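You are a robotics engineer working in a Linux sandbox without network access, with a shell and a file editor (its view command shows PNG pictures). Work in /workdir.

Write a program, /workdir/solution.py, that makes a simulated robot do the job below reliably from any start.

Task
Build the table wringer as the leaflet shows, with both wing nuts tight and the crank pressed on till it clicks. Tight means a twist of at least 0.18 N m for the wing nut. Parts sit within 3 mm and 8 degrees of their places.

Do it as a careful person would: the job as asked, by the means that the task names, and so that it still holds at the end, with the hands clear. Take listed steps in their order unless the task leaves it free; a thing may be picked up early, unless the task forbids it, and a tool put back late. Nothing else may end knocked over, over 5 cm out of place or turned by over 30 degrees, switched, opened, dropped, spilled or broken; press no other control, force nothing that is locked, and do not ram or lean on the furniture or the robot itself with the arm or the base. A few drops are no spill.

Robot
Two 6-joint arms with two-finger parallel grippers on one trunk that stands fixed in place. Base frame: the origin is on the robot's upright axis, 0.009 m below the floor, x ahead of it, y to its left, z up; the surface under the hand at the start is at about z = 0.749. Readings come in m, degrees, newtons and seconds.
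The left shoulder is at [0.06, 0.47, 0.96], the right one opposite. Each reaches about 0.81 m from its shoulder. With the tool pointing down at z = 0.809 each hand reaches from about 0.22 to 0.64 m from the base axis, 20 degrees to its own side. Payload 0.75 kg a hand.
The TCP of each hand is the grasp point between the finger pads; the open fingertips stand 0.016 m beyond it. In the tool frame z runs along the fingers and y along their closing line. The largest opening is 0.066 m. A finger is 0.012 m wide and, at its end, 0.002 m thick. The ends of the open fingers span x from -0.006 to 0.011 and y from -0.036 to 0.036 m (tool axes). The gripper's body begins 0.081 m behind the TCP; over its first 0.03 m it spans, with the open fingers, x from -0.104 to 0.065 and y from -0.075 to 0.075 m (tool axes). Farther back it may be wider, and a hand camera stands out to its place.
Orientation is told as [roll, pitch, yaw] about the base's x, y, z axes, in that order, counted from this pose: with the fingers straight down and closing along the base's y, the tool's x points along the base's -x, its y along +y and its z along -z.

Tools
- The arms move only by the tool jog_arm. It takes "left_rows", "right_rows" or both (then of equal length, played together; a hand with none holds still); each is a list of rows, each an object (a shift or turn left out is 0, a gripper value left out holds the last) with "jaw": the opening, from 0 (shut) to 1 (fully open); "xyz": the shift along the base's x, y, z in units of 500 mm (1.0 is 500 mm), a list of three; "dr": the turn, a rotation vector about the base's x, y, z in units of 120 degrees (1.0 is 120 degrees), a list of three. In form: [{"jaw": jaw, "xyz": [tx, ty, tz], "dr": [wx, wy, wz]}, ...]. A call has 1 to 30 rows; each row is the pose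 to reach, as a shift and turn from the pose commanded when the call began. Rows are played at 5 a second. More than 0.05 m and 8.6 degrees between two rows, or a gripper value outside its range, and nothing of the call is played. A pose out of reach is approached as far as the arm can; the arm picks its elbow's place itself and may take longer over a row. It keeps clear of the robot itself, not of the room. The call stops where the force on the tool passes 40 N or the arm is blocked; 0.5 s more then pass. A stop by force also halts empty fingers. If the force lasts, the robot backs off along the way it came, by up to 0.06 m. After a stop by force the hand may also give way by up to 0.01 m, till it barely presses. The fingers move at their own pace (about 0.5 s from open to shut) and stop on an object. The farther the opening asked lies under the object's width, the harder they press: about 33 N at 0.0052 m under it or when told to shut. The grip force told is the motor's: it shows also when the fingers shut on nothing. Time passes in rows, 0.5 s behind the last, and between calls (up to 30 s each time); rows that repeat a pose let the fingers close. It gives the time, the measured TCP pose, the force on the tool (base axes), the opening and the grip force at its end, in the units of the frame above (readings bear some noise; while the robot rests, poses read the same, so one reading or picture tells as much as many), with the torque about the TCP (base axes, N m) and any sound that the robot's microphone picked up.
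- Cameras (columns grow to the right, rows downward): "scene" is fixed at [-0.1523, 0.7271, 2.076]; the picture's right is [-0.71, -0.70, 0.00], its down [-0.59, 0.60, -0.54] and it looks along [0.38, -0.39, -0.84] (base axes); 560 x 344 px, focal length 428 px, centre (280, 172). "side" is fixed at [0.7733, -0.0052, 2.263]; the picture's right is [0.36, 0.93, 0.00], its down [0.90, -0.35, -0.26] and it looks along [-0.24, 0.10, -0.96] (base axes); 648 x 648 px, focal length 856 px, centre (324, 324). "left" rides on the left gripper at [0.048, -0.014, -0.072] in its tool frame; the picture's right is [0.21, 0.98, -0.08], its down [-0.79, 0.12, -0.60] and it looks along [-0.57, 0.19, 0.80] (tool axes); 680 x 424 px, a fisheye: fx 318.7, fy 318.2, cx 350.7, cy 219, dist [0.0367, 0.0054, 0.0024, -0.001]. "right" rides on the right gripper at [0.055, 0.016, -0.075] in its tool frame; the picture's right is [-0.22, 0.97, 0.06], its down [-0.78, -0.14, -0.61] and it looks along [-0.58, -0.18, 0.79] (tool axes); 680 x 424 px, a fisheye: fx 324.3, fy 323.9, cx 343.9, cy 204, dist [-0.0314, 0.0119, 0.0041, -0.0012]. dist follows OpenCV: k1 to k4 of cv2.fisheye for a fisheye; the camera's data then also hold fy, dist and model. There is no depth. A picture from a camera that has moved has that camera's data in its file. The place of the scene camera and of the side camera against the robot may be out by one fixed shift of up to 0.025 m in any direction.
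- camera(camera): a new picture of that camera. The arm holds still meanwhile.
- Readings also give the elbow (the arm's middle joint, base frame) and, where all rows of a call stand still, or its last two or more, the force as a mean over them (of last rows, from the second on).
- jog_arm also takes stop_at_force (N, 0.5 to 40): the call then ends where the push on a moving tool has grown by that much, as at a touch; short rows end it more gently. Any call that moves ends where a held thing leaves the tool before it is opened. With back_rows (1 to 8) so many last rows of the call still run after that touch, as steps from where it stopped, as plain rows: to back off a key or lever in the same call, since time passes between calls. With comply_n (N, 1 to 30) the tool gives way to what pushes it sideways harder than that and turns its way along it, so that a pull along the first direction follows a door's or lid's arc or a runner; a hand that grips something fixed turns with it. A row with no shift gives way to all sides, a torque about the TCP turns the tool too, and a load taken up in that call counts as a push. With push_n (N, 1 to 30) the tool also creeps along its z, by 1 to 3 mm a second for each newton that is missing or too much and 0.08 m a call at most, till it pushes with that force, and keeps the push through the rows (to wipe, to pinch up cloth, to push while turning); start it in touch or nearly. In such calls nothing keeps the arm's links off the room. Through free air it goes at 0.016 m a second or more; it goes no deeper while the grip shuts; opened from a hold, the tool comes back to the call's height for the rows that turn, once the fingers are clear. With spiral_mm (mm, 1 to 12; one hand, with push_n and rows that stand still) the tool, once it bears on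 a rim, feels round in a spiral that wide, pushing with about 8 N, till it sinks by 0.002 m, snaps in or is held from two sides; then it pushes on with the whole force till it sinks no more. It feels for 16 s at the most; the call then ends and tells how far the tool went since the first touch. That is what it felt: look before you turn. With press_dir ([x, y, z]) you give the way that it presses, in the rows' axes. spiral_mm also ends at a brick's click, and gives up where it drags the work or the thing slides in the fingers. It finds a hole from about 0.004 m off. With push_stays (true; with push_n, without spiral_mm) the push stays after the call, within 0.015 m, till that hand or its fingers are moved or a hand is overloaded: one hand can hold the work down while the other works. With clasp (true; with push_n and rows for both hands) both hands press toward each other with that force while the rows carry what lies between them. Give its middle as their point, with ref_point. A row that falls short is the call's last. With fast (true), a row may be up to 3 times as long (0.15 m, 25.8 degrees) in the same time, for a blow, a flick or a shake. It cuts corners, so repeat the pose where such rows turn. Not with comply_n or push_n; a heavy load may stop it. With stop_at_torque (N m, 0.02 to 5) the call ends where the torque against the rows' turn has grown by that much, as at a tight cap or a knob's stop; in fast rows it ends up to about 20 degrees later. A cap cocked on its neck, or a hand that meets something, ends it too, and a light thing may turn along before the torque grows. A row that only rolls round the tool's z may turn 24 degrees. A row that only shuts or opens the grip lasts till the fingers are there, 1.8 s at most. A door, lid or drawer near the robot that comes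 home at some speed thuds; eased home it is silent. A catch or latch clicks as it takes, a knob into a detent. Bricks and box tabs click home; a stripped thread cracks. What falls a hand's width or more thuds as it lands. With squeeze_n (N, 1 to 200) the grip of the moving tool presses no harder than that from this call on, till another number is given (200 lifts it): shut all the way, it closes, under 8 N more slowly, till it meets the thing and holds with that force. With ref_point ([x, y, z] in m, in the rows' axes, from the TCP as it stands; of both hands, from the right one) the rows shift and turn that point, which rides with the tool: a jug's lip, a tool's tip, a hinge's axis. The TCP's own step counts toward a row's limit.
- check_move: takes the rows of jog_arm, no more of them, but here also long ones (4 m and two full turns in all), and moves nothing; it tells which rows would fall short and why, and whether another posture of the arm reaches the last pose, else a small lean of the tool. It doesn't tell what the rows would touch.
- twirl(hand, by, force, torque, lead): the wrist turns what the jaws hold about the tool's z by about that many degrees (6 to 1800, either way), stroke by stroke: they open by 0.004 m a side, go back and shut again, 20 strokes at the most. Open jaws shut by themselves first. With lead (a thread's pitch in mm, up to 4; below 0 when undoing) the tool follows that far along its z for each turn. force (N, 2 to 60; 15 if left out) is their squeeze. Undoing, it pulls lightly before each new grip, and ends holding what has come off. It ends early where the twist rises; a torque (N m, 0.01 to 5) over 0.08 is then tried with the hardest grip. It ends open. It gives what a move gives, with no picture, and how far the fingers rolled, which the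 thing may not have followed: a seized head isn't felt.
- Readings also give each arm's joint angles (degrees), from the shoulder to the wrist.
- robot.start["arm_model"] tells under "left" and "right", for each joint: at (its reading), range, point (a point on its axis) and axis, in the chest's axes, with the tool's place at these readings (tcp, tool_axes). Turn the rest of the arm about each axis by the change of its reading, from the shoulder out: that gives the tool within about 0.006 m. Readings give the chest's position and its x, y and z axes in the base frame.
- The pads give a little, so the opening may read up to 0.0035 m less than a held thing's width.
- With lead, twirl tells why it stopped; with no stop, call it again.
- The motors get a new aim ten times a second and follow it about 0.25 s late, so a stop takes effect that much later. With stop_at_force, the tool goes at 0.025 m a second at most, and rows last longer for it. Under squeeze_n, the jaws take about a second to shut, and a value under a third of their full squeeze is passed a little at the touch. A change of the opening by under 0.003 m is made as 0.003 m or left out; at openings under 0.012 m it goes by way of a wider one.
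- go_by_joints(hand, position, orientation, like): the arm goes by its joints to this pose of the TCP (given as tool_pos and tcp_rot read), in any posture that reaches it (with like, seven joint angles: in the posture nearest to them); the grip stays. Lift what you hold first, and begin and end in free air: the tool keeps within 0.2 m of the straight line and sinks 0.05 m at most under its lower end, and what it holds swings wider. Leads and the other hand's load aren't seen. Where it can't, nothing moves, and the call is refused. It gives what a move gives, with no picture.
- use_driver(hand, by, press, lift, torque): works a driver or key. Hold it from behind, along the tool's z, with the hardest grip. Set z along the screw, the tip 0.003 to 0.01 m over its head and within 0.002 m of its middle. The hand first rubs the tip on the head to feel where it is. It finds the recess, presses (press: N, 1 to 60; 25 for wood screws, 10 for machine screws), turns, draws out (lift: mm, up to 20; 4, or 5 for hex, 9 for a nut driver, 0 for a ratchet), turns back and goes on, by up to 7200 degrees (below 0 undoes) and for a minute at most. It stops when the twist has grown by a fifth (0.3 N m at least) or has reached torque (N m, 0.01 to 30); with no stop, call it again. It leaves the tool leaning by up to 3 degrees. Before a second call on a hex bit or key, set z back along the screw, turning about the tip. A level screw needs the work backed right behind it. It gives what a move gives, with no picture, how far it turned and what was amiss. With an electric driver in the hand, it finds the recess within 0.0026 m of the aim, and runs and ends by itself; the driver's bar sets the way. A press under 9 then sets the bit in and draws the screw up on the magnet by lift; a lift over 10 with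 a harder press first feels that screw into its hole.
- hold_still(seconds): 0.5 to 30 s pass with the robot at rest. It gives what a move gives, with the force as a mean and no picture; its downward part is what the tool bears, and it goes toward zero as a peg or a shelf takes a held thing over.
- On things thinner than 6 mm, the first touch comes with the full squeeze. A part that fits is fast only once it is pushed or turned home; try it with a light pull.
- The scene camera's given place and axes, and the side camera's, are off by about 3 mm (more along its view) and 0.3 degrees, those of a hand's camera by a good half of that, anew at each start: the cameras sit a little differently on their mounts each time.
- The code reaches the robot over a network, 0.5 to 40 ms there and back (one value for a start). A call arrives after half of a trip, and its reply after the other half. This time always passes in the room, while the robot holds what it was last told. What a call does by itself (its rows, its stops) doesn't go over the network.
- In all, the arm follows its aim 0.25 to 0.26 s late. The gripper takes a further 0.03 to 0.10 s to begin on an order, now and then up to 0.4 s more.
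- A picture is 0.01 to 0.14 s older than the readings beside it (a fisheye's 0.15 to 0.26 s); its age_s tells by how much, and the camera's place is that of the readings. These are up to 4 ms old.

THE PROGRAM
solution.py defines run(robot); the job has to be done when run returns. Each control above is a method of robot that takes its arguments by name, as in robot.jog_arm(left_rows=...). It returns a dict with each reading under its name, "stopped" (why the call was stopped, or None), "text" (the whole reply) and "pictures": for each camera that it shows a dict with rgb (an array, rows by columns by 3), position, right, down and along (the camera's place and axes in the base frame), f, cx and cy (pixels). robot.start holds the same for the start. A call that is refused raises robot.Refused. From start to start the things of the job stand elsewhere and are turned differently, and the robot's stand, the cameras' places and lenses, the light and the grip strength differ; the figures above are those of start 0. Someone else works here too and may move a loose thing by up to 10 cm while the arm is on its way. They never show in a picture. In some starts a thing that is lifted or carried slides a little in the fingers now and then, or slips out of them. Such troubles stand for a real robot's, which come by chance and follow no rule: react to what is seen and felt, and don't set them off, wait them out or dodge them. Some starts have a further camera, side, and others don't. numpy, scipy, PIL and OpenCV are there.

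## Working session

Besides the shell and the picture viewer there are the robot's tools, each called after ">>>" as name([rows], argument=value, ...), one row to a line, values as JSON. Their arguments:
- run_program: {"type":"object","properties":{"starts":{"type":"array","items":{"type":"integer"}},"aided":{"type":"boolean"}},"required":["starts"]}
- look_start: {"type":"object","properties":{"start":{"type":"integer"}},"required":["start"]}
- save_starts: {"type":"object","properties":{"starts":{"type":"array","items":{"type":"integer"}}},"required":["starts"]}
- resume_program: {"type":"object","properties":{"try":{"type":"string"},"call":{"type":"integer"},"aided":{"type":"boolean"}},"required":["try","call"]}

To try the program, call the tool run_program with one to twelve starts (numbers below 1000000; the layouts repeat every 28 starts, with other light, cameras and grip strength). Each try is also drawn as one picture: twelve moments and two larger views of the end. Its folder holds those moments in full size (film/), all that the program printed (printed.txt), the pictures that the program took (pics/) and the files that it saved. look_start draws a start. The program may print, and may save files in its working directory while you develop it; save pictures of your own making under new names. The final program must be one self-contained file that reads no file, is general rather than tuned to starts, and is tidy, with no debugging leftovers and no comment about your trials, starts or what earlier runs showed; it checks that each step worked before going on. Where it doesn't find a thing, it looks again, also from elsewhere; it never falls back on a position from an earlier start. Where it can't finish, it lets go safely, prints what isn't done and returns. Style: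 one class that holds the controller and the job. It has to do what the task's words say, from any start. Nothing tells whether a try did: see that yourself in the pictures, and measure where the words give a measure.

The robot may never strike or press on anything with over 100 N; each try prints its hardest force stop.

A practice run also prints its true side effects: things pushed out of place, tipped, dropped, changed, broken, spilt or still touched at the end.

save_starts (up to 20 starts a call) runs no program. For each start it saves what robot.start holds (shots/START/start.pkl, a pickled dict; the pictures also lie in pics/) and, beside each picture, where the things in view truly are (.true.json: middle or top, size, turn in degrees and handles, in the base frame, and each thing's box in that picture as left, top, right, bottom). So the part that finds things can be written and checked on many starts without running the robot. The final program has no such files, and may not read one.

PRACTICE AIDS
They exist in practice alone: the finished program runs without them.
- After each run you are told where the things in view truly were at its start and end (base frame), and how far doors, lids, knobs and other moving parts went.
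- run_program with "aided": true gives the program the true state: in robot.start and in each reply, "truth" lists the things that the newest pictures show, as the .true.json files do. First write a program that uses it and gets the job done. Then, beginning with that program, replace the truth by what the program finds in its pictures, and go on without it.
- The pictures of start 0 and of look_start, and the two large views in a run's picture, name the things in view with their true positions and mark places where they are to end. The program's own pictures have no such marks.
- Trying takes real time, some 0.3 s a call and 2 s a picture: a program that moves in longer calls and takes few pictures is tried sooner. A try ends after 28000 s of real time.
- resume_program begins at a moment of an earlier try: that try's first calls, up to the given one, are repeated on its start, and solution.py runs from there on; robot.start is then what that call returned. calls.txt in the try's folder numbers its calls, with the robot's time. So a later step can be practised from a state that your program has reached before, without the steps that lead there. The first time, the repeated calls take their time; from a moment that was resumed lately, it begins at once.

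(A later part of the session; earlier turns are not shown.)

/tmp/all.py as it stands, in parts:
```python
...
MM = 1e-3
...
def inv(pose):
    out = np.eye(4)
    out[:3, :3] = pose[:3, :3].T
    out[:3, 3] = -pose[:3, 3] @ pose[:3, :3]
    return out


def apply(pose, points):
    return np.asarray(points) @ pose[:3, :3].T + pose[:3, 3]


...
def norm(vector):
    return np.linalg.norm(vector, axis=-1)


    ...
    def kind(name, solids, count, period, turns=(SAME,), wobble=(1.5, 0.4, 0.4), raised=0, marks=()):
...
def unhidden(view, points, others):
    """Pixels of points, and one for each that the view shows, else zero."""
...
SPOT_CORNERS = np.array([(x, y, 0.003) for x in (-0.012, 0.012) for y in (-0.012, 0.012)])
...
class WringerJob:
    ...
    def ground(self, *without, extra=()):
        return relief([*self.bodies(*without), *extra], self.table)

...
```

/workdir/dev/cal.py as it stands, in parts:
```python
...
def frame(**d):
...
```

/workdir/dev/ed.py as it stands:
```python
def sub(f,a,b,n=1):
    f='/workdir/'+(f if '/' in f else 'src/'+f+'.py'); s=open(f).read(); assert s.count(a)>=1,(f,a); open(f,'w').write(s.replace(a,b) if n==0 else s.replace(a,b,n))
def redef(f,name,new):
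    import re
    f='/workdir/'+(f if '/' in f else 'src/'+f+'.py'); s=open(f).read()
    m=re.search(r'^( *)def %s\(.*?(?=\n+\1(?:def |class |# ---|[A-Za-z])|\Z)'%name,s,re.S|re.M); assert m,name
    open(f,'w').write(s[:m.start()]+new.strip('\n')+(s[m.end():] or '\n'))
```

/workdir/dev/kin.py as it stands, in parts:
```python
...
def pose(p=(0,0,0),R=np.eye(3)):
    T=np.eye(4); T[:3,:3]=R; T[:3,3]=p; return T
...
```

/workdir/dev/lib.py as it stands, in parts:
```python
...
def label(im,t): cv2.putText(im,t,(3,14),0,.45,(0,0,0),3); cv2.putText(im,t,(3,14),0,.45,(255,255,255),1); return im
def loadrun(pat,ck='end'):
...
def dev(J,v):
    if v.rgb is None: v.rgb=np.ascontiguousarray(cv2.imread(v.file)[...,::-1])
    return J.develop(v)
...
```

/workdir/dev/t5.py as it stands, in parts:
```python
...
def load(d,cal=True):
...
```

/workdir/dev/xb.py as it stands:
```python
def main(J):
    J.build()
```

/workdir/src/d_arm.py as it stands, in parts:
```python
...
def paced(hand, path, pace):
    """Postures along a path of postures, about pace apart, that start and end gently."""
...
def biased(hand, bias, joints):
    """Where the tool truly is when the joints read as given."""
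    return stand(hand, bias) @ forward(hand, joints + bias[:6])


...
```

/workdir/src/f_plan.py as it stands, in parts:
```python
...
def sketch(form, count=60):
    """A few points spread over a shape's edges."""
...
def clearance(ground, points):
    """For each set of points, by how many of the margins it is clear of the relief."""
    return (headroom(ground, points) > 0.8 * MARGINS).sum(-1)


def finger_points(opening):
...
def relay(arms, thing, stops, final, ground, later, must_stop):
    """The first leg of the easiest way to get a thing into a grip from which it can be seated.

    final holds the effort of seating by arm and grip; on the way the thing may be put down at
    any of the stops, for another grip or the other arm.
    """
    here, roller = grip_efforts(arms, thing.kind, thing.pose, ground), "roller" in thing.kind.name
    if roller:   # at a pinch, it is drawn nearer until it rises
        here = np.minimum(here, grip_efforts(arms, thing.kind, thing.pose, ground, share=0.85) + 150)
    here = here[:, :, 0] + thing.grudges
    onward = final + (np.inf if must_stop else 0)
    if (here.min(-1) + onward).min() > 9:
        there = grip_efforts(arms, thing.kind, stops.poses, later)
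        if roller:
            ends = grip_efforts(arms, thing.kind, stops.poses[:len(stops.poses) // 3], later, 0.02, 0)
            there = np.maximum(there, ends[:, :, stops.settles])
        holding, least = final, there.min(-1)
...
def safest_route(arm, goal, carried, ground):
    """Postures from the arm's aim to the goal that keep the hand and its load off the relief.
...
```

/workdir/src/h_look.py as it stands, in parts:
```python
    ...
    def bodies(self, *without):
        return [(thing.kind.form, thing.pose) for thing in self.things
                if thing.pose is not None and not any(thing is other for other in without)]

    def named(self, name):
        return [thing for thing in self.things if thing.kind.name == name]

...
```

```bash
cd /workdir/dev; ./lo 069_start156 449 700 'lying|load|frame frame|seated' | cut -c1-140 | uniq -f2 | grep -a "cream\|grey\|bar\|SETB" | head -50; python - <<'E'
from lib import *
V,seen=pickle.load(open('/workdir/runs/069_start156/views.pkl','rb'))
print({(tuple(o['centre']),o['yaw']) for n,T in seen for o in T if 'rest' in o['name']})
E
```

```text
 449 696 LEG cream left cost 187.7 at [371.4 -47.5 773.4] tilt 43 [320.6 435.8 771 ]
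 455 708 grasp cream [-0.4 -0.7 0.5 -0.3 0.1 0.4] 
 458 712 lift 6.2/6.1 cream [-6.7 8.2 14 2.5 1.8 -0.1] 
 460 714 lift 6.7/6.1 cream [-11.9 18 17.1 2.1 1.6 -0.2] 
 462 716 lift 7.3/6.1 cream [-15 25.4 36.9 0.8 0.2 -0.3] 
 465 725 SETBACK the arm was stopped on its way [advance>put_down>travel]
 473 741 down cream [-0.8 -0.3 0.9 0.4 0.3 -0.5] 
 475 743 LEG cream left cost 0.3 at [322.2 448.2 771 ] tilt 15 seat
 480 749 grasp cream [-0.9 0.2 -0.4 -0.1 0.1 -0.2] 
 485 759 lineup cream [0.7 -1.9 7.5 0 0.4 -0.2] 
 487 760 lineup cream [0.9 -1.1 -1.1 0 0.5 -0.3] 
 488 763 lower 86 cream [-1.2 0.5 -1.2 -0.2 0.1 -0.2] 
 489 766 lower -1 cream [-1.4 1.4 1.3 0.1 0 0.1] 
 493 770 SEAT cream [-0.3 1.3 -0.6 0 -0.2 -0.4] [-0.6 1.5 0.7] tilt 90 yaw 178.0 z [0.808, 0.857]
 495 773 SEAT cream [-0.7 0.8 0 0 -0.3 0 ] [-0.6 1.5 0.7] tilt 90 yaw 178.0 z [0.808, 0.857]
 499 780 ends 0.54 cream [0 0 0 0 0 0.] 
 499 780 == checkpoint grey1 cpu 11
 499 780 LEG grey left cost 2.1 at [300.1 -14.7 774.1] tilt 20 seat
 505 789 grasp grey [-1.3 0.4 -0.2 0 0.4 0.1] 
 510 796 lineup grey [-0.6 -0.7 14.3 0 -0.3 -0.1] 
 512 798 lineup grey [-1.1 1.5 0.5 0 -0.4 0.2] 
 513 801 lower 44 grey [0.7 -0.1 0.4 0.1 0.1 0.1] 
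 514 803 lower -1 grey [0.3 -0.2 1.3 0.2 0.2 0.1] 
 518 808 SEAT grey [0.8 -1 -1.4 0 -0.4 0.2] [1 -1 0.9] tilt 90 yaw 178.0 z [0.847, 0.903]
 520 810 SEAT grey [0.6 -0.9 -1 0 -0.5 0.1] [1 -1 0.9] tilt 90 yaw 178.0 z [0.847, 0.903]
 660 1014 == checkpoint bar1 cpu 35
 660 1014 LEG bar left cost 8.9 at [595.7 349.4 758.4] tilt 13 seat
 665 1023 grasp bar [0.4 -0.3 0.9 -0.1 -0.2 0.1] 
 670 1029 lineup bar [-1.6 0.6 9.8 0.5 0.6 0.3] 
 672 1030 lineup bar [-0.9 -0.2 2.4 0.8 0.5 0.4] 
 673 1033 lower 19 bar [0.9 -0.1 3.3 0.1 -0.5 -0.1] 
 674 1034 lower -1 bar [-0.1 -0.1 2.8 0.2 -0.3 0 ] 
 678 1038 SEAT bar [-0.3 -0.4 0.5 0.1 0.3 -0.1] [0 -1 1.6] tilt 0 yaw -92.0 z [0.936, 0.951]
 680 1041 SEAT bar [-0.4 -0.3 0.5 0 0.2 -0.3] [0 -1 1.6] tilt 0 yaw -92.0 z [0.936, 0.951]
{((0.331, -0.02, 0.762), -103.0), ((0.321, -0.011, 0.762), -103.0), ((0.325, -0.016, 0.762), -103.0), ((0.325, -0.015, 0.762), -103.0), ((0.324, -0.015, 0.762), -103.0)}
```

```bash
cd /workdir/dev; ./lo 069_start156 462 474 'xx' | cut -c1-200; awk '$1>=461 && $1<=470' ../runs/069_start156/moves.txt | tr -s ' ' | cut -c1-260; sed -n '/^def raised/,$p' ../src/f_plan.py
```

```text
 462 716 lift 7.3/6.1 cream [-15 25.4 36.9 0.8 0.2 -0.3] 
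 463 716 load cream s30 w21 n32 [0.1 0 0 0 -1.9 0 ] dw -0.3
 465 725 STOP jog_arm stopped in row 6 (left hand): the arm was blocked; the commanded pose is now the measured one
 465 725 SETBACK the arm was stopped on its way [advance>put_down>travel]
 468 731 STOP jog_arm stopped in row 6 (left hand): the arm was blocked; the commanded pose is now the measured one
 473 741 down cream [-0.8 -0.3 0.9 0.4 0.3 -0.5] 
461 line lift 4 dq [ 0.4 -5.7 5.5 -2.7 -1.1 3.4] eq [-0.1 1.4 0.5 0.3 -0.3 0.1] err [ -6. 0.4 -15.8 0.4 1.7 -0.2] sag [ 0.1 1.1 0.2 0.6 0.3 -0.4] q [-46.7 38.5 92.8 -56.2 40.7 97.9] lag [-0.9 31.7 1.7 12.1 2.4 -4.1] left False
462 line lift 3 dq [-0.1 -0.2 -2.8 0.7 0.7 -1.7] eq [ 0.1 0.5 0.6 0.2 -0.1 0.4] err [-4.2 1.8 -8.1 0.4 0.7 -0.3] sag [ 0.1 1.1 0.2 0.6 0.3 -0.4] q [-46.7 38.7 90.6 -55.2 41.3 96.7] lag [ 3.6 9.9 11.7 6.8 0.1 1.8] left False
465 travel put_down 52 dq [ 9.6 -17.8 41.1 99.7 16.1 -250.1] eq [ -8. -18.8 -36.7 -37.1 29.8 114.1] err [ 114.7 -144.5 222. -41.3 18.6 -83.5] sag [ 0.1 1.1 0.2 0.6 0.3 -0.4] q [-45.1 2.3 94.9 7.1 87.5 -39.1] lag [ 1. 11.4 1.6 6.5 3.3 -3.6] left True
468 travel put_down 21 dq [ 8. 18.7 36.8 37.3 -29.8 -114.1] eq [-10.1 -19.4 -39.9 -35. 36.9 114.4] err [ 102.2 -148.4 245. -41.2 23.3 -83.7] sag [ 0.1 1.1 0.2 0.6 0.3 -0.4] q [-47.2 1.6 91.6 9.2 94.5 -38.8] lag [ 1. 11.4 1.6 6.5 3.3 -3.6] left True
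470 travel put_down 20 dq [ 10.1 19.4 40. 35.2 -36.7 -114.9] eq [ 0.2 0.5 -1.3 -0.8 0.3 0.1] err [ 5.3 -0.4 -0.5 -0.2 -0.5 0.9] sag [ 0.3 1.6 -0.9 -0. 0.6 -0.2] q [ -36.8 21.5 130.3 43.4 58. -153.1] lag [ 2. 10. -15.7 -3.9 8.2 -1. ] left True
def raised(arm, joints, height):
    """The posture with the tool that much higher, drawn in as far as the arm's reach demands."""
    if not height:
        return joints
    pose = shift(z=height) @ forward(arm.name, joints)
    wrist = pose[:3, 3] - HAND * pose[:3, 2] - SHOULDER[arm.name]
    most = np.sqrt(max(0.598 ** 2 - wrist[2] ** 2, 0.01))
    pose[:2, 3] -= unit(wrist[:2]) * max(0, norm(wrist[:2]) - most)
    return np.clip(postures(arm.name, pose), JOINT_LOW, JOINT_HIGH)


def way_off(arm, tool, ground):
    """The direction in which a tool best leaves a pose: back along itself, or else more upwards."""
    ways = unit(np.linspace(-tool[:3, 2], [0, 0, 1], 4))
    tools = np.array([shift(*ways.T * far) @ tool for far in (0.025, 0.05, 0.075)])
    clear = clearance(ground, arm_points(tools, solve(arm, tools))).min(0)
    return ways[np.minimum(clear, 4).argmax()]


def safest_route(arm, goal, carried, ground):
    """Postures from the arm's aim to the goal that keep the hand and its load off the relief.

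    It also gives the clearance of each step.
    """
    heights = (0, 0.04, 0.1, 0.17, 0.26)
    ups, downs = ([raised(arm, joints, height) for height in heights
                   if not height or forward(arm.name, joints)[2, 3] + height < ground.table + 0.42]
                  for joints in (arm.aim, goal))

    def leg(a, b):
        path = np.linspace(a, b, 2 + int(norm((b - a) * [1, 1, 0.6, 0.4, 0.4, 0.3]) / 1.5))
        tools = biased(arm.name, arm.bias, path)
        points = np.concatenate([apply_each(tools, carried), arm_points(tools, path)], 1)
        clear = clearance(ground, points)
        risk = np.array([400, 60, 25, 10, 4, 2, 1])[clear]
        return Record(cost=(risk[1:] + risk[:-1]) @ norm(np.diff(points, axis=0)).max(1),
                      path=path[1:], clear=clear[1:])

    climbs, descents = ([leg(a, b) for a, b in zip(ups, ups[1:])],
                        [leg(b, a) for a, b in zip(downs, downs[1:])])
    legs = min(([*climbs[:i], leg(ups[i], downs[j]), *descents[:j][::-1]]
                for i, j in np.ndindex(len(ups), len(downs))),
               key=lambda legs: sum(leg.cost for leg in legs))
    return np.vstack([arm.aim, *(leg.path for leg in legs)]), np.hstack([leg.clear for leg in legs])


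def seat_of(name, end, scale):
    """Where a part belongs, in the frame's axes; end tells which cheek it goes to."""
    x, y, z = {"pan": (0, 0, 7), "bearing": (CHEEK, 0, SLOT_FLOOR), "cream roller": (0, 0, AXIS),
               "grey roller": (0, 0, AXIS + 40), "brass block": (CHEEK, 0, 124.7),
               "buffer": (CHEEK, 0, 159.5), "bar": (0, 0, POST_TOP),
               "wing nut": (CHEEK, STUD, POST_TOP + 14), "crank": (158.5, 0, AXIS)}[name]
    return shift(*np.array([x * end, y, z]) * scale * MM) @ ry(90 * (name == "crank"))


def turns_at_seat(name):
    """The turns about its own z that a part is free to have at its seat."""
    return rz(np.arange(0, 360, 15)) if name in ("wing nut", "crank") else SAME[None]


def swing_cost(cranks):
    """Let go with its handle high, a crank that is not yet home would swing off."""
    return 12 * np.maximum(cranks[..., 2, 0] + 0.7, 0)


def short_of(name, seat, distance):
    """The pose in which a part has that far left to go to its seat, in the frame's axes."""
    return (shift(x=distance) if name == "crank" else shift(z=distance)) @ seat


def misfit(name, pose, place):
    """The gap from a place to a part's pose in the frame's axes, but for the turn that is free."""
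    if name in ("pan", "bearing", "brass block", "bar"):
        return gap(pose, place)
    axis = 0 if "roller" in name else 2
    return np.append((pose - place)[:3, 3], np.cross(place[:3, axis], pose[:3, axis]))


def sits(kind, error):
    if kind.name == "pan":   # anywhere in its pocket, but not with an edge on the rim
        highest = error[2] + np.abs(error[3:5]) @ kind.form.high[1::-1]
        return norm(error[:2]) < 3.2 * MM and highest < 3.5 * MM
    along = 2.6 if "roller" in kind.name else 5   # slots, pegs and studs leave the others little play
    return norm(error[:3] / [along, 5, 3.5]) < MM and norm(error[3:]) < np.radians(7)


STAGES = {"pan": (14, 6, 0), "bearing": (127, 119.7, 62), "cream roller": (111, 91, 0),
          "grey roller": (71, 51, 0), "brass block": (62, 55, 0), "buffer": (26, 11.5, 0),
          "bar": (33, 26.3, 0), "wing nut": (19, 12.3, 0), "crank": (45.5, 21.5, 5)}
```

```bash
cd /workdir/dev; sed -n '/^def paced/,/^def adjust/p' ../src/d_arm.py; grep -a "^ *46[4-9]\|^ *470" ../runs/069_start156/calls.txt | cut -c1-1200 | head; cat > q30.py <<'E'
from lib import *
J,V,seen=loadrun('069_start156','crea1'); v=[v for v in V if v.n==463][0]
arm=J.arms['left']; t=J.named('cream roller')[0]; arm.load=t; arm.hold=v.hold
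goal=np.array([-37,21,131.6,43.4,58,-153.])
for q in ([-45.1,2.3,94.9,7.1,87.5,-39.1],[-47.2,1.6,91.6,9.2,94.5,-38.8]):
    arm.aim=np.array(q); carried=np.vstack([finger_points(.04),apply(arm.hold,sketch(t.kind.form))])
    route,clear=safest_route(arm,goal,carried,J.ground(t)); paces=np.array([9,12,14,17,22,32,40])*MM
    P=np.array(paced('left',route,minimum_filter1d(paces[clear],5))); T=biased('left',arm.bias,P)
    for p,a in zip(P[:12],T): print(p.round(),(a[:3,3]*1e3).round(),(apply(a@arm.hold,np.array([[-.163,0,0],[.188,0,0]]))*1e3).round().ravel(),clearance(J.ground(t),apply(a,carried)))
    print()
E
python q30.py
```

```text
def paced(hand, path, pace):
    """Postures along a path of postures, about pace apart, that start and end gently."""
    poses = forward(hand, path)
    steps = np.maximum(norm(np.diff(poses[:, :3, 3], axis=0)),
                       0.25 * norm(np.diff(poses[:, :3, :3], axis=0)).max(1))
    way = np.concatenate([[0], np.cumsum((steps + 1e-9) / pace)])
    ramp = np.minimum(1, 0.3 + 0.4 * np.arange(np.ceil(way[-1] + min(1.5, 2 * way[-1]))))
    marks = np.cumsum(np.minimum(ramp, ramp[::-1] ** 1.6))
    return np.column_stack([np.interp(marks / marks[-1] * way[-1], way, q) for q in path.T])


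def read_tool(reply, hand):
    roll, pitch, yaw = reply[hand + "_tcp_rot"]
    return shift(*reply[hand + "_tool_pos"]) @ rz(yaw) @ ry(pitch) @ rx(roll) @ DOWN


def polar(hand, azimuth, radius, height, tilt=0.0, roll=0.0):
    """A tool pose given round the hand's shoulder; tilt leans the fingers outward."""
    return (shift(*SHOULDER[hand][:2]) @ rz(azimuth) @ shift(radius, 0, height) @ ry(-tilt)
            @ rz(roll) @ DOWN)


# An arm's bias: six joint offsets and two tilts of its base in degrees, the base's shift in mm.
BIAS_SPREAD = np.array([1.5, 1.2, 1.2, 3, 2.5, 3, 0.6, 0.6, 4, 4, 3])


def stand(hand, bias):
    return (shift(*(SHOULDER[hand] + bias[8:] * MM)) @ rx(bias[6]) @ ry(bias[7])
            @ shift(*-SHOULDER[hand]))


def biased(hand, bias, joints):
    """Where the tool truly is when the joints read as given."""
    return stand(hand, bias) @ forward(hand, joints + bias[:6])


def solve(arm, poses):
    """What the joints read when the tool truly is at the poses."""
    return postures(arm.name, inv(stand(arm.name, arm.bias)) @ poses) - arm.bias[:6]


def adjust(sightings, start):
464 723.6 s jog_arm
465 725.2 s jog_arm
466 726.2 s hold_still
467 727.2 s hold_still
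468 730.7 s jog_arm
469 731.7 s hold_still
470 737.9 s jog_arm
[-45.   2.  93.   7.  89. -39.] [ 323.  237. 1032.] [ 211.  241. 1129.  470.  234.  892.] 5
[-45.   2.  89.   7.  93. -38.] [ 323.  237. 1055.] [ 211.  241. 1151.  470.  233.  914.] 5
[-45.   1.  89.   9.  95. -43.] [ 324.  249. 1061.] [ 210.  239. 1155.  473.  264.  924.] 6
[-44.  -0.  91.  12.  96. -51.] [ 326.  268. 1059.] [ 211.  235. 1147.  475.  313.  930.] 6
[-43.  -1.  94.  15.  96. -59.] [ 327.  286. 1057.] [ 214.  232. 1137.  473.  361.  938.] 6
[-42.  -2.  96.  17.  97. -67.] [ 327.  303. 1056.] [ 219.  231. 1128.  468.  401.  947.] 6
[-42.  -3.  98.  20.  97. -73.] [ 327.  318. 1055.] [ 225.  231. 1119.  460.  436.  958.] 5
[-41.  -4.  99.  22.  97. -80.] [ 327.  333. 1055.] [ 233.  232. 1110.  449.  470.  969.] 6
[-40.  -5. 101.  25.  98. -87.] [ 326.  349. 1055.] [ 242.  235. 1100.  435.  503.  982.] 6
[-39.  -7. 104.  27.  98. -95.] [ 324.  367. 1055.] [ 254.  241. 1089.  416.  538.  998.] 6
[ -39.   -8.  106.   30.   99. -103.] [ 322.  385. 1056.] [ 268.  249. 1078.  395.  570. 1014.] 6
[ -38.   -9.  108.   33.   99. -112.] [ 320.  403. 1057.] [ 282.  260. 1069.  371.  597. 1029.] 6

[-47.   2.  89.   9.  97. -38.] [ 311.  241. 1059.] [ 200.  242. 1156.  456.  242.  917.] 6
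[-47.   2.  84.   9. 102. -38.] [ 311.  241. 1087.] [ 199.  243. 1185.  456.  242.  945.] 6
[-47.   3.  74.  10. 110. -36.] [ 312.  240. 1128.] [ 201.  243. 1226.  458.  240.  987.] 6
[-47.   4.  72.  11. 113. -40.] [ 315.  248. 1137.] [ 202.  238. 1232.  463.  264.  999.] 6
[-46.   3.  77.  14. 110. -48.] [ 321.  260. 1120.] [ 207.  228. 1209.  470.  306.  990.] 6
[-45.   2.  81.  16. 107. -57.] [ 327.  274. 1102.] [ 215.  221. 1183.  472.  349.  982.] 6
[-44.   1.  86.  18. 105. -66.] [ 331.  290. 1085.] [ 224.  216. 1156.  469.  392.  977.] 6
[-43.   0.  92.  21. 102. -75.] [ 333.  307. 1067.] [ 235.  214. 1127.  461.  434.  973.] 6
[-42.  -0.  97.  23.  99. -84.] [ 334.  325. 1048.] [ 247.  216. 1098.  448.  474.  971.] 6
[-41.  -1. 102.  26.  96. -94.] [ 334.  345. 1030.] [ 259.  222. 1067.  431.  512.  969.] 6
[ -40.   -2.  108.   29.   93. -105.] [ 331.  366. 1012.] [ 272.  233. 1037.  409.  548.  966.] 6
[ -39.   -3.  114.   32.   90. -115.] [326. 389. 993.] [ 284.  247. 1007.  383.  581.  962.] 6
```

```bash
cd /workdir/dev; python - <<'E'
from ed import *
sub('f_plan','share=0.85) + 150)','share=0.85) + 20)')
E
./mk dev/harness.py dev/xb.py; df -h /workdir | tail -1
```

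```text
/dev/vda        252G   15G   67G  18% /
```

>>> run_program(starts=[170,172,173,177,182,195,190], aided=true)

```text
start 170: the program ran to its end; ended at 1615 s after 1063 calls; force stops 0; side effects: none; picture: runs/070_start170/film.png
truly, at the start (base frame, m): green wringer frame middle [0.457, -0.109, 0.829], turned -76.0 degrees; white drip pan middle [0.577, 0.219, 0.74], turned 19.0 degrees; wooden bearing block middle [0.412, 0.203, 0.741], turned 35.0 degrees; wooden bearing block middle [0.418, -0.541, 0.741], turned 124.0 degrees; brass pressure block middle [0.27, -0.29, 0.753], turned 78.0 degrees; brass pressure block middle [0.28, -0.431, 0.753], turned -32.0 degrees; red rubber buffer middle [0.221, -0.329, 0.741], turned 53.0 degrees; red rubber buffer middle [0.262, -0.345, 0.741], turned 42.0 degrees; cream drive roller middle [0.309, -0.088, 0.756], turned -1.0 degrees; grey top roller middle [0.242, -0.076, 0.756], turned 179.0 degrees; green top bar middle [0.433, 0.426, 0.738], turned 8.0 degrees; wing nut middle [0.196, -0.398, 0.739], turned 93.0 degrees; wing nut middle [0.329, 0.353, 0.739], turned -30.0 degrees; green wringer crank middle [0.44, -0.409, 0.744], turned 16.0 degrees; wooden roller rest middle [0.277, -0.076, 0.745], turned -91.0 degrees; wringer leaflet middle [0.712, -0.369, 0.871], turned -90.0 degrees
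truly, at the end (base frame, m): green wringer frame middle [0.479, 0.316, 0.829], turned -99.0 degrees; white drip pan middle [0.479, 0.315, 0.748], turned -100.0 degrees; wooden bearing block middle [0.499, 0.441, 0.797], turned 81.0 degrees; wooden bearing block middle [0.458, 0.19, 0.797], turned 81.0 degrees; brass pressure block middle [0.457, 0.19, 0.869], turned 81.0 degrees; brass pressure block middle [0.499, 0.441, 0.869], turned -99.0 degrees; red rubber buffer middle [0.499, 0.441, 0.891], turned 32.0 degrees; red rubber buffer middle [0.457, 0.19, 0.891], turned -9.0 degrees; cream drive roller middle [0.478, 0.305, 0.809], turned -9.0 degrees; grey top roller middle [0.478, 0.317, 0.846], turned 171.0 degrees; green top bar middle [0.479, 0.317, 0.908], turned -100.0 degrees; wing nut middle [0.519, 0.438, 0.924], turned 43.0 degrees; wing nut middle [0.478, 0.188, 0.924], turned -168.0 degrees; green wringer crank middle [0.452, 0.128, 0.783], turned -9.0 degrees

start 172: the program ran to its end; ended at 1705 s after 1098 calls; force stops 0; side effects: none; picture: runs/070_start172/film.png
truly, at the start (base frame, m): green wringer frame middle [0.671, 0.38, 0.838], turned 38.0 degrees; white drip pan middle [0.517, 0.604, 0.74], turned 7.0 degrees; wooden bearing block middle [0.285, 0.605, 0.741], turned -100.0 degrees; wooden bearing block middle [0.224, -0.041, 0.741], turned -157.0 degrees; brass pressure block middle [0.303, 0.091, 0.755], turned -118.0 degrees; brass pressure block middle [0.345, -0.087, 0.755], turned -84.0 degrees; red rubber buffer middle [0.561, -0.171, 0.741], turned -136.0 degrees; red rubber buffer middle [0.57, 0.145, 0.741], turned 105.0 degrees; cream drive roller middle [0.397, 0.303, 0.758], turned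 -7.0 degrees; grey top roller middle [0.325, 0.324, 0.758], turned 173.0 degrees; green top bar middle [0.414, 0.741, 0.738], turned 7.0 degrees; wing nut middle [0.513, 0.82, 0.739], turned -131.0 degrees; wing nut middle [0.548, 0.064, 0.739], turned -14.0 degrees; green wringer crank middle [0.424, -0.024, 0.744], turned 4.0 degrees; wooden roller rest middle [0.363, 0.32, 0.746], turned -97.0 degrees
truly, at the end (base frame, m): green wringer frame middle [0.548, 0.527, 0.838], turned 97.0 degrees; white drip pan middle [0.55, 0.527, 0.749], turned -83.0 degrees; wooden bearing block middle [0.53, 0.666, 0.803], turned 97.0 degrees; wooden bearing block middle [0.566, 0.39, 0.803], turned -83.0 degrees; brass pressure block middle [0.53, 0.666, 0.882], turned -83.0 degrees; brass pressure block middle [0.566, 0.39, 0.882], turned -83.0 degrees; red rubber buffer middle [0.566, 0.389, 0.905], turned -156.0 degrees; red rubber buffer middle [0.529, 0.666, 0.905], turned 143.0 degrees; cream drive roller middle [0.546, 0.539, 0.815], turned -173.0 degrees; grey top roller middle [0.549, 0.527, 0.856], turned -173.0 degrees; green top bar middle [0.548, 0.526, 0.924], turned 98.0 degrees; wing nut middle [0.544, 0.386, 0.942], turned 88.0 degrees; wing nut middle [0.508, 0.663, 0.942], turned 135.0 degrees; green wringer crank middle [0.517, 0.733, 0.787], turned -173.0 degrees; wooden roller rest middle [0.36, 0.321, 0.746], turned -97.0 degrees; pink conditioner flask middle [0.451, -0.716, 0.802], turned -93.0 degrees

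start 173: the program ran to its end; ended at 1472 s after 927 calls; force stops 1, the hardest at 50 N; side effects: none; picture: runs/070_start173/film.png
truly, at the start (base frame, m): green wringer frame middle [0.535, 0.222, 0.844], turned -68.0 degrees; white drip pan middle [0.33, 0.407, 0.756], turned -55.0 degrees; wooden bearing block middle [0.564, -0.049, 0.757], turned -104.0 degrees; wooden bearing block middle [0.29, -0.293, 0.757], turned 32.0 degrees; brass pressure block middle [0.389, -0.166, 0.769], turned 34.0 degrees; brass pressure block middle [0.4, 0.099, 0.769], turned -149.0 degrees; red rubber buffer middle [0.4, 0.013, 0.757], turned 76.0 degrees; red rubber buffer middle [0.504, -0.054, 0.757], turned 81.0 degrees; cream drive roller middle [0.342, 0.102, 0.772], turned -1.0 degrees; grey top roller middle [0.275, 0.115, 0.772], turned 179.0 degrees; green top bar middle [0.576, 0.475, 0.754], turned -157.0 degrees; wing nut middle [0.214, 0.372, 0.754], turned -25.0 degrees; wing nut middle [0.432, 0.166, 0.754], turned 162.0 degrees; green wringer crank middle [0.469, -0.209, 0.76], turned 6.0 degrees; wooden roller rest middle [0.31, 0.114, 0.761], turned -91.0 degrees; wringer leaflet middle [0.75, -0.201, 0.889], turned -86.0 degrees
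truly, at the end (base frame, m): green wringer frame middle [0.381, 0.523, 0.844], turned -61.0 degrees; white drip pan middle [0.382, 0.524, 0.763], turned -61.0 degrees; wooden bearing block middle [0.441, 0.414, 0.813], turned -61.0 degrees; wooden bearing block middle [0.32, 0.634, 0.813], turned -61.0 degrees; brass pressure block middle [0.32, 0.634, 0.884], turned 119.0 degrees; brass pressure block middle [0.441, 0.414, 0.884], turned -61.0 degrees; red rubber buffer middle [0.441, 0.414, 0.905], turned 150.0 degrees; red rubber buffer middle [0.32, 0.634, 0.905], turned 64.0 degrees; cream drive roller middle [0.385, 0.514, 0.824], turned -151.0 degrees; grey top roller middle [0.381, 0.525, 0.861], turned -151.0 degrees; green top bar middle [0.38, 0.524, 0.922], turned -61.0 degrees; wing nut middle [0.338, 0.643, 0.938], turned -47.0 degrees; wing nut middle [0.459, 0.423, 0.938], turned -95.0 degrees; green wringer crank middle [0.474, 0.361, 0.798], turned 29.0 degrees

start 177: the program ran to its end; ended at 2196 s after 1354 calls; force stops 1, the hardest at 40 N; side effects: none; picture: runs/070_start177/film.png
truly, at the start (base frame, m): green wringer frame middle [0.53, -0.019, 0.858], turned -72.0 degrees; white drip pan middle [0.511, 0.29, 0.758], turned 62.0 degrees; wooden bearing block middle [0.292, -0.316, 0.759], turned 88.0 degrees; wooden bearing block middle [0.339, 0.52, 0.759], turned -94.0 degrees; brass pressure block middle [0.321, -0.403, 0.773], turned -134.0 degrees; brass pressure block middle [0.626, -0.267, 0.773], turned -107.0 degrees; red rubber buffer middle [0.231, 0.563, 0.758], turned -106.0 degrees; red rubber buffer middle [0.306, -0.167, 0.758], turned 141.0 degrees; cream drive roller middle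 [0.369, 0.101, 0.776], turned 4.0 degrees; grey top roller middle [0.292, 0.108, 0.776], turned -176.0 degrees; green top bar middle [0.459, 0.445, 0.756], turned 15.0 degrees; wing nut middle [0.306, -0.109, 0.756], turned -177.0 degrees; wing nut middle [0.34, -0.202, 0.756], turned -73.0 degrees; green wringer crank middle [0.487, -0.283, 0.762], turned 11.0 degrees; wooden roller rest middle [0.331, 0.111, 0.763], turned -86.0 degrees
truly, at the end (base frame, m): green wringer frame middle [0.516, 0.434, 0.858], turned -81.0 degrees; white drip pan middle [0.516, 0.433, 0.766], turned 99.0 degrees; wooden bearing block middle [0.493, 0.577, 0.823], turned -81.0 degrees; wooden bearing block middle [0.539, 0.292, 0.823], turned 99.0 degrees; brass pressure block middle [0.492, 0.577, 0.905], turned -81.0 degrees; brass pressure block middle [0.538, 0.292, 0.904], turned 99.0 degrees; red rubber buffer middle [0.537, 0.292, 0.929], turned 104.0 degrees; red rubber buffer middle [0.493, 0.577, 0.929], turned 33.0 degrees; cream drive roller middle [0.519, 0.421, 0.835], turned 9.0 degrees; grey top roller middle [0.515, 0.434, 0.878], turned 9.0 degrees; green top bar middle [0.517, 0.434, 0.948], turned -81.0 degrees; wing nut middle [0.516, 0.58, 0.967], turned -29.0 degrees; wing nut middle [0.561, 0.295, 0.967], turned -51.0 degrees; green wringer crank middle [0.552, 0.221, 0.806], turned 9.0 degrees

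start 182: the program ran to its end; ended at 2602 s after 1672 calls; force stops 0; side effects: none; picture: runs/070_start182/film.png
truly, at the start (base frame, m): green wringer frame middle [0.561, 0.174, 0.847], turned 73.0 degrees; white drip pan middle [0.514, 0.422, 0.745], turned 1.0 degrees; wooden bearing block middle [0.287, -0.138, 0.746], turned 123.0 degrees; wooden bearing block middle [0.359, -0.137, 0.746], turned 134.0 degrees; brass pressure block middle [0.374, -0.203, 0.76], turned -61.0 degrees; brass pressure block middle [0.581, -0.165, 0.76], turned 134.0 degrees; red rubber buffer middle [0.235, -0.267, 0.746], turned -179.0 degrees; red rubber buffer middle [0.311, -0.04, 0.746], turned 7.0 degrees; cream drive roller middle [0.406, 0.134, 0.759], turned 18.0 degrees; grey top roller middle [0.317, 0.181, 0.763], turned -175.0 degrees; green top bar middle [0.579, 0.57, 0.743], turned -20.0 degrees; wing nut middle [0.488, 0.527, 0.743], turned -98.0 degrees; wing nut middle [0.34, 0.449, 0.743], turned 110.0 degrees; green wringer crank middle [0.501, -0.128, 0.749], turned -31.0 degrees; wooden roller rest middle [0.351, 0.172, 0.75], turned -96.0 degrees
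truly, at the end (base frame, m): green wringer frame middle [0.532, 0.381, 0.847], turned 78.0 degrees; white drip pan middle [0.532, 0.382, 0.754], turned 79.0 degrees; wooden bearing block middle [0.502, 0.239, 0.811], turned -102.0 degrees; wooden bearing block middle [0.561, 0.525, 0.811], turned 78.0 degrees; brass pressure block middle [0.503, 0.239, 0.893], turned -101.0 degrees; brass pressure block middle [0.561, 0.524, 0.893], turned -102.0 degrees; red rubber buffer middle [0.56, 0.524, 0.918], turned 146.0 degrees; red rubber buffer middle [0.503, 0.238, 0.918], turned -81.0 degrees; cream drive roller middle [0.534, 0.393, 0.824], turned -12.0 degrees; grey top roller middle [0.533, 0.382, 0.866], turned 168.0 degrees; green top bar middle [0.532, 0.381, 0.938], turned 79.0 degrees; wing nut middle [0.48, 0.243, 0.956], turned -49.0 degrees; wing nut middle [0.539, 0.529, 0.956], turned 168.0 degrees; green wringer crank middle [0.646, 0.484, 0.75], turned -142.0 degrees

start 195: the program ran to its end; ended at 1886 s after 1226 calls; force stops 0; side effects: none; picture: runs/070_start195/film.png
truly, at the start (base frame, m): green wringer frame middle [0.54, -0.071, 0.844], turned 72.0 degrees; white drip pan middle [0.613, 0.232, 0.751], turned 95.0 degrees; wooden bearing block middle [0.439, -0.545, 0.752], turned -102.0 degrees; wooden bearing block middle [0.639, -0.396, 0.752], turned -83.0 degrees; brass pressure block middle [0.354, -0.271, 0.765], turned 10.0 degrees; brass pressure block middle [0.683, -0.353, 0.765], turned 34.0 degrees; red rubber buffer middle [0.31, -0.341, 0.752], turned 81.0 degrees; red rubber buffer middle [0.32, -0.195, 0.752], turned -102.0 degrees; cream drive roller middle [0.405, -0.023, 0.765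], turned -17.0 degrees; grey top roller middle [0.33, -0.003, 0.768], turned -177.0 degrees; green top bar middle [0.56, 0.536, 0.749], turned -172.0 degrees; wing nut middle [0.464, 0.329, 0.749], turned 121.0 degrees; wing nut middle [0.382, 0.206, 0.749], turned 62.0 degrees; green wringer crank middle [0.473, -0.359, 0.755], turned -8.0 degrees; wooden roller rest middle [0.367, -0.001, 0.756], turned -87.0 degrees
truly, at the end (base frame, m): green wringer frame middle [0.533, 0.351, 0.844], turned 79.0 degrees; white drip pan middle [0.531, 0.35, 0.759], turned -101.0 degrees; wooden bearing block middle [0.506, 0.221, 0.811], turned -101.0 degrees; wooden bearing block middle [0.559, 0.482, 0.811], turned 79.0 degrees; brass pressure block middle [0.56, 0.482, 0.886], turned -101.0 degrees; brass pressure block middle [0.507, 0.221, 0.886], turned 79.0 degrees; red rubber buffer middle [0.56, 0.482, 0.909], turned -63.0 degrees; red rubber buffer middle [0.508, 0.222, 0.909], turned 49.0 degrees; cream drive roller middle [0.536, 0.363, 0.823], turned -11.0 degrees; grey top roller middle [0.532, 0.352, 0.862], turned 169.0 degrees; green top bar middle [0.533, 0.351, 0.927], turned 79.0 degrees; wing nut middle [0.538, 0.486, 0.944], turned 88.0 degrees; wing nut middle [0.486, 0.225, 0.944], turned -120.0 degrees; green wringer crank middle [0.572, 0.547, 0.796], turned 169.0 degrees

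start 190: the program ran to its end; ended at 1719 s after 1079 calls; force stops 1, the hardest at 51 N; side effects: none; picture: runs/070_start190/film.png
truly, at the start (base frame, m): green wringer frame middle [0.499, 0.04, 0.84], turned -96.0 degrees; white drip pan middle [0.5, 0.391, 0.747], turned 2.0 degrees; wooden bearing block middle [0.39, -0.161, 0.748], turned 63.0 degrees; wooden bearing block middle [0.226, 0.32, 0.748], turned -70.0 degrees; brass pressure block middle [0.307, -0.247, 0.761], turned -163.0 degrees; brass pressure block middle [0.273, -0.125, 0.761], turned -27.0 degrees; red rubber buffer middle [0.466, -0.346, 0.748], turned 8.0 degrees; red rubber buffer middle [0.327, -0.082, 0.748], turned -91.0 degrees; cream drive roller middle [0.346, 0.103, 0.763], turned -17.0 degrees; grey top roller middle [0.262, 0.135, 0.763], turned 162.0 degrees; green top bar middle [0.372, 0.55, 0.745], turned -171.0 degrees; wing nut middle [0.267, 0.374, 0.745], turned 57.0 degrees; wing nut middle [0.336, -0.3, 0.745], turned 48.0 degrees; green wringer crank middle [0.531, -0.183, 0.751], turned 30.0 degrees; wooden roller rest middle [0.317, 0.124, 0.752], turned -107.0 degrees
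truly, at the end (base frame, m): green wringer frame middle [0.495, 0.349, 0.84], turned -101.0 degrees; white drip pan middle [0.497, 0.35, 0.755], turned 79.0 degrees; wooden bearing block middle [0.52, 0.479, 0.807], turned -101.0 degrees; wooden bearing block middle [0.469, 0.218, 0.807], turned 79.0 degrees; brass pressure block middle [0.52, 0.479, 0.882], turned -101.0 degrees; brass pressure block middle [0.469, 0.218, 0.882], turned 79.0 degrees; red rubber buffer middle [0.52, 0.479, 0.905], turned -152.0 degrees; red rubber buffer middle [0.469, 0.219, 0.904], turned -39.0 degrees; cream drive roller middle [0.493, 0.337, 0.819], turned -11.0 degrees; grey top roller middle [0.494, 0.35, 0.858], turned -11.0 degrees; green top bar middle [0.496, 0.348, 0.922], turned -101.0 degrees; wing nut middle [0.49, 0.215, 0.94], turned -150.0 degrees; wing nut middle [0.541, 0.476, 0.94], turned -98.0 degrees; green wringer crank middle [0.455, 0.154, 0.791], turned 169.0 degrees
```

```bash
cd /workdir/dev; ./sb 070 | cut -c1-1300; python fin.py 070 | cut -c1-220; ./lo 070_start182 950 1700 'lying|frame frame|sight|twist|boss' | cut -c1-150 | sed -n '/cran1/,$p' | uniq -f2 | grep -v "feel [0-9]" | head -70
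```

```text
== 070_start170
; 387 <grey1>; 399 STOP the arm was blocked; the ; 399 the arm was stopped on its way [advance>insert>travel]; 619 <wing1>; 628 it sits askew in the fingers [advance>start_nut>check_wings]; 916 <cran1>; 997 snap; 1001 <cent>; The wringer is built.; 1063 <end>
== 070_start172
; 321 <pan1>; 352 it does not sit right [persist>fit_part](+1); 943 <cran1>; 1039 snap; 1043 <cent>; The wringer is built.; 1098 <end>
== 070_start173
; 334 <bras-1>; 353 it has moved [fit_part>advance>grasp]; 446 <wing1>; 485 its thread does not catch [fit_part>advance>start_nut]; 692 <cran1>; 757 STOP the force on the tool pas; 757 snap; 761 <cent>; The wringer is built.; 927 <end>
== 070_start177
; 97 <plac>; 157 STOP the force on the tool pas; 292 STOP the arm was blocked; the ; 421 <crea1>; 455 it does not go in [fit_part>advance>insert]; 715 <wing1>; 756 it sits askew in the fingers [advance>start_nut>check_wings]; 784 it has slipped in the fingers [start_nut>check_load>see_load]; 1049 <cran1>; 1149 snap; 1153 <cent>; The wringer is built.; 1354 <end>
== 070_start182
; 61 <plac>; 279 STOP the held thing left the t; 279 thud; 279 it has slipped out of the fingers [travel>follow>follow]; 292 it is out of reach [advance>grasp>line]; 682 <bar1>; 692 STOP the held thing left the t; 692 thud; 692 it has slipped out of the fingers [travel>follow>follow]; 839 <wing-1>; 847 it is not held as it should be [fit_part>advance>check_load]; 974 <cran1>; 1000 STOP the held thing left the t; 1000 it has slipped out of the fingers [withdraw>follow>follow]; 1019 STOP the held thing left the t; 1019 it has slipped out of the fingers [travel>follow>follow]; 1067 it is nowhere to be seen [persist>fit_part>search_again](+1); 1139 it is not where it was [advance>grasp>see_lying]; 1155 no hand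 can get at it [fit_part>next_leg>odd_pinch](+2); 1189 it is not where it was [advance>grasp>see_lying]; 1209 no hand can get at it [fit_part>next_leg>odd_pinch](+1); 1303 it is nowhere to be seen [persist>fit_part>search_again](+4); 1559 no hand can get at it [fit_part>next_leg>odd_pinch]; 1615 it is nowhere to be seen [persist>fit_part>search_again](+1); Stopped at crank: it is nowhere to be seen; 1672 <end>
== 070_start190
; 781 <cran1>; 846 it is not seen at its seat [fit_part>press_crank>seat_error]; 920 STOP the force on the tool pas; 920 snap; 924 <cent>; The wringer is built.; 1079 <end>
== 070_start195
; 62 <plac>; 184 STOP the held thing left the t; 187 it has slipped out of the fingers [push>follow>follow]; 192 it has moved [clear_away>advance>grasp]; 341 <pan1>; 360 it has moved [fit_part>advance>grasp]; 836 <wing-1>; 838 it is not where it was [advance>grasp>see_lying]; 852 the fingers missed it [persist>fit_part>advance]; 869 there is no room to put it down [fit_part>advance>set_aside](+2); 931 it is out of reach [advance>grasp>travel](+1); 937 it has moved [fit_part>advance>grasp]; 1072 <cran1>; 1154 snap; 1158 <cent>; The wringer is built.; 1226 <end>
070_start170 pan 1.4 bea 1.2 bea 1.2 cre 0.9 gre 1.5 bra 2.6[ 0.7 -1.4 -2.1] bra 2.2 buf 1.6 buf 0.8 bar 1.0 win 1.1 win 0.8 cra 0.8
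070_start172 pan 2.5[-0.3 -2.   1.5] bea 0.9 bea 1.2 cre 0.5 gre 1.1 bra 1.7 bra 1.9 buf 1.4 buf 0.7 bar 1.0 win 0.7 win 0.1 cra 0.8
070_start173 pan 1.4 bea 1.5 bea 0.8 cre 1.6 gre 2.0 bra 2.2 bra 1.9 buf 1.7 buf 1.1 bar 1.4 win 0.9 win 0.7 cra 2.0
070_start177 pan 1.3 bea 0.7 bea 0.3 cre 1.0 gre 1.0 bra 2.5[-0.9 -0.9 -2.2] bra 1.5 buf 2.2 buf 0.4 bar 1.0 win 0.8 win 0.5 cra 0.9
070_start182 pan 2.0 bea 1.3 bea 1.1 cre 1.3 gre 1.4 bra 1.7 bra 1.9 buf 1.5 buf 0.5 bar 1.2 win 0.5 win 0.3 cra 94.9[-94.9   0.    0. ]
070_start190 pan 2.5[-1.4  1.8  1.2] bea 0.5 bea 1.0 cre 0.7 gre 1.4 bra 1.9 bra 2.0 buf 1.4 buf 0.9 bar 1.4 win 0.9 win 0.5 cra 0.8
070_start195 pan 2.5[-1.4  1.8  1.2] bea 0.7 bea 0.8 cre 0.9 gre 1.4 bra 1.9 bra 2.0 buf 0.6 buf 2.2 bar 0.7 win 0.8 win 0.5 cra 0.0
 974 1488 == checkpoint cran1 cpu 162
 974 1488 LEG crank right cost 13.2 at [499.5 -129.9 752.3] tilt 19 [292.7 -100.8 752.3]
 981 1499 grasp crank [0.5 -0.2 -0.8 0.2 0.2 0 ] 
 984 1502 load crank s41 w33 n106 [0.3 -0.3 -0.2 -0.3 0.7 0.4] dw -0.4
 986 1506 load crank s39 w37 n106 [-0.2 0.1 0.1 -0.6 -0.4 -0.2] dw -0.4
 988 1510 down crank [-0.2 -1.7 -0.9 -0.1 -0.1 -0.3] 
 990 1512 LEG crank left cost 7.7 at [260.3 -55.5 751.9] tilt 27 seat
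 998 1524 grasp crank [1.7 1.4 -2 0.4 0.3 0.2] 
1000 1528 STOP jog_arm stopped in row 4 (left hand): the held thing left the tool; the commanded pose is now the measured one
1000 1528 SETBACK it has slipped out of the fingers [withdraw>follow>follow]
1008 1536 LEG crank left cost 7.2 at [266.1 -53.3 754.6] tilt 25 seat
1014 1543 grasp crank [0.2 1.1 -3.6 0.1 0 0.2] 
1017 1546 load crank s49 w22 n26 [-1.3 0.1 1.8 -0.3 1.5 0.2] dw -0.6
1019 1554 STOP jog_arm stopped in row 4 (left hand): the held thing left the tool; the commanded pose is now the measured one
1019 1554 SETBACK it has slipped out of the fingers [travel>follow>follow]
1067 1625 SETBACK it is nowhere to be seen [persist>fit_part>search_again]
1137 1733 LEG crank left cost 17.7 at [402.7 403.9 751.9] tilt 20 [329.2 420.3 752.3]
1155 1771 SETBACK no hand can get at it [fit_part>next_leg>odd_pinch]
1187 1838 LEG crank left cost 18.4 at [467 497.7 752.1] tilt 23 [375.5 702.5 752.3]
1209 1882 SETBACK no hand can get at it [fit_part>next_leg>odd_pinch]
1303 2040 SETBACK it is nowhere to be seen [persist>fit_part>search_again]
1559 2426 SETBACK no hand can get at it [fit_part>next_leg>odd_pinch]
1615 2513 SETBACK it is nowhere to be seen [persist>fit_part>search_again]
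Stopped at crank: it is nowhere to be seen Not done: crank, centring the rollers
1672 2602 == checkpoint end cpu 433
```

```bash
cd /workdir/dev; cat > q31.py <<'E'
from lib import *
J,V,seen=loadrun('070_start182'); last=None
for n,T in seen:
    for o in T:
        if 'crank' in o['name'] and n>1010 and (o['centre'],o['yaw'])!=last: last=(o['centre'],o['yaw']); print(n,o['centre'],o['yaw'],o['tilt'],apply(inv(J.frame.pose),np.array(o['centre']))*1e3)
p=np.array(last[0]); ims=[]; c=J.named('crank')[0]
for v in V:
    if 1019<v.n<1140 and v.hand=='left':
        v=dev(J,v); u=unhidden(v,p+2.5*SPOT_CORNERS,J.bodies(c))[1].mean()
        print(v.n,u,norm(v.pose[:3,3]-p).round(2),end=' | ')
        if v.n<1040 and len(ims)<6: ims.append(label(np.ascontiguousarray(v.rgb[...,::-1]),str(v.n)))
cv2.imwrite('/tmp/t.jpg',cv2.resize(np.vstack([np.hstack(ims[:3]),np.hstack(ims[3:])]),None,fx=.7,fy=.7))
E
python q31.py; awk '$1>=1017 && $1<=1021' ../runs/070_start182/moves.txt | tr -s ' ' | cut -c1-260
```

```text
1011 [0.267, -0.054, 0.749] -167.0 86 [-478.83  169.39   10.69]
1015 [0.267, -0.053, 0.749] -167.0 89 [-477.85  169.6    10.69]
1016 [0.266, -0.05, 0.786] -168.0 88 [-475.12  171.19   47.69]
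1018 [0.571, 0.647, 0.95] 168.0 90 [269.54  15.25 211.69]
1019 [0.641, 0.486, 0.762] -144.0 96 [126.27 -86.21  23.69]
1020 [0.646, 0.484, 0.75] -142.0 104 [125.33 -91.52  11.69]
1025 0.25 0.37 | 1027 0.75 0.42 | 1029 1.0 0.31 | 1031 0.25 0.48 | 1033 0.0 0.58 | 1035 0.0 0.57 | 1037 0.0 0.66 | 1039 0.0 0.62 | 1041 0.5 0.47 | 1043 0.5 0.46 | 1061 0.25 0.25 | 1063 0.0 0.28 | 1065 1.0 0.28 | 1067 0.75 0.22 | 1071 0.25 0.31 | 1073 1.0 0.26 | 1075 0.0 0.27 | 1077 0.75 0.26 | 1079 0.0 0.3 | 1081 0.5 0.42 | 1083 1.0 0.31 | 1085 0.25 0.29 | 1087 1.0 0.31 | 1089 0.25 0.27 | 1091 0.25 0.48 | 1093 0.0 0.58 | 1095 0.0 0.57 | 1097 0.0 0.67 | 1099 0.0 0.62 | 1101 0.5 0.48 | 1103 0.25 0.46 | 1121 1.0 0.27 | 1123 0.25 0.29 | 1125 0.25 0.28 | 1127 1.0 0.27 | 1131 0.25 0.31 | 1133 0.0 0.37 | 1135 1.0 0.26 | 1137 1.0 0.25 | 1139 0.0 0.26 | 
```

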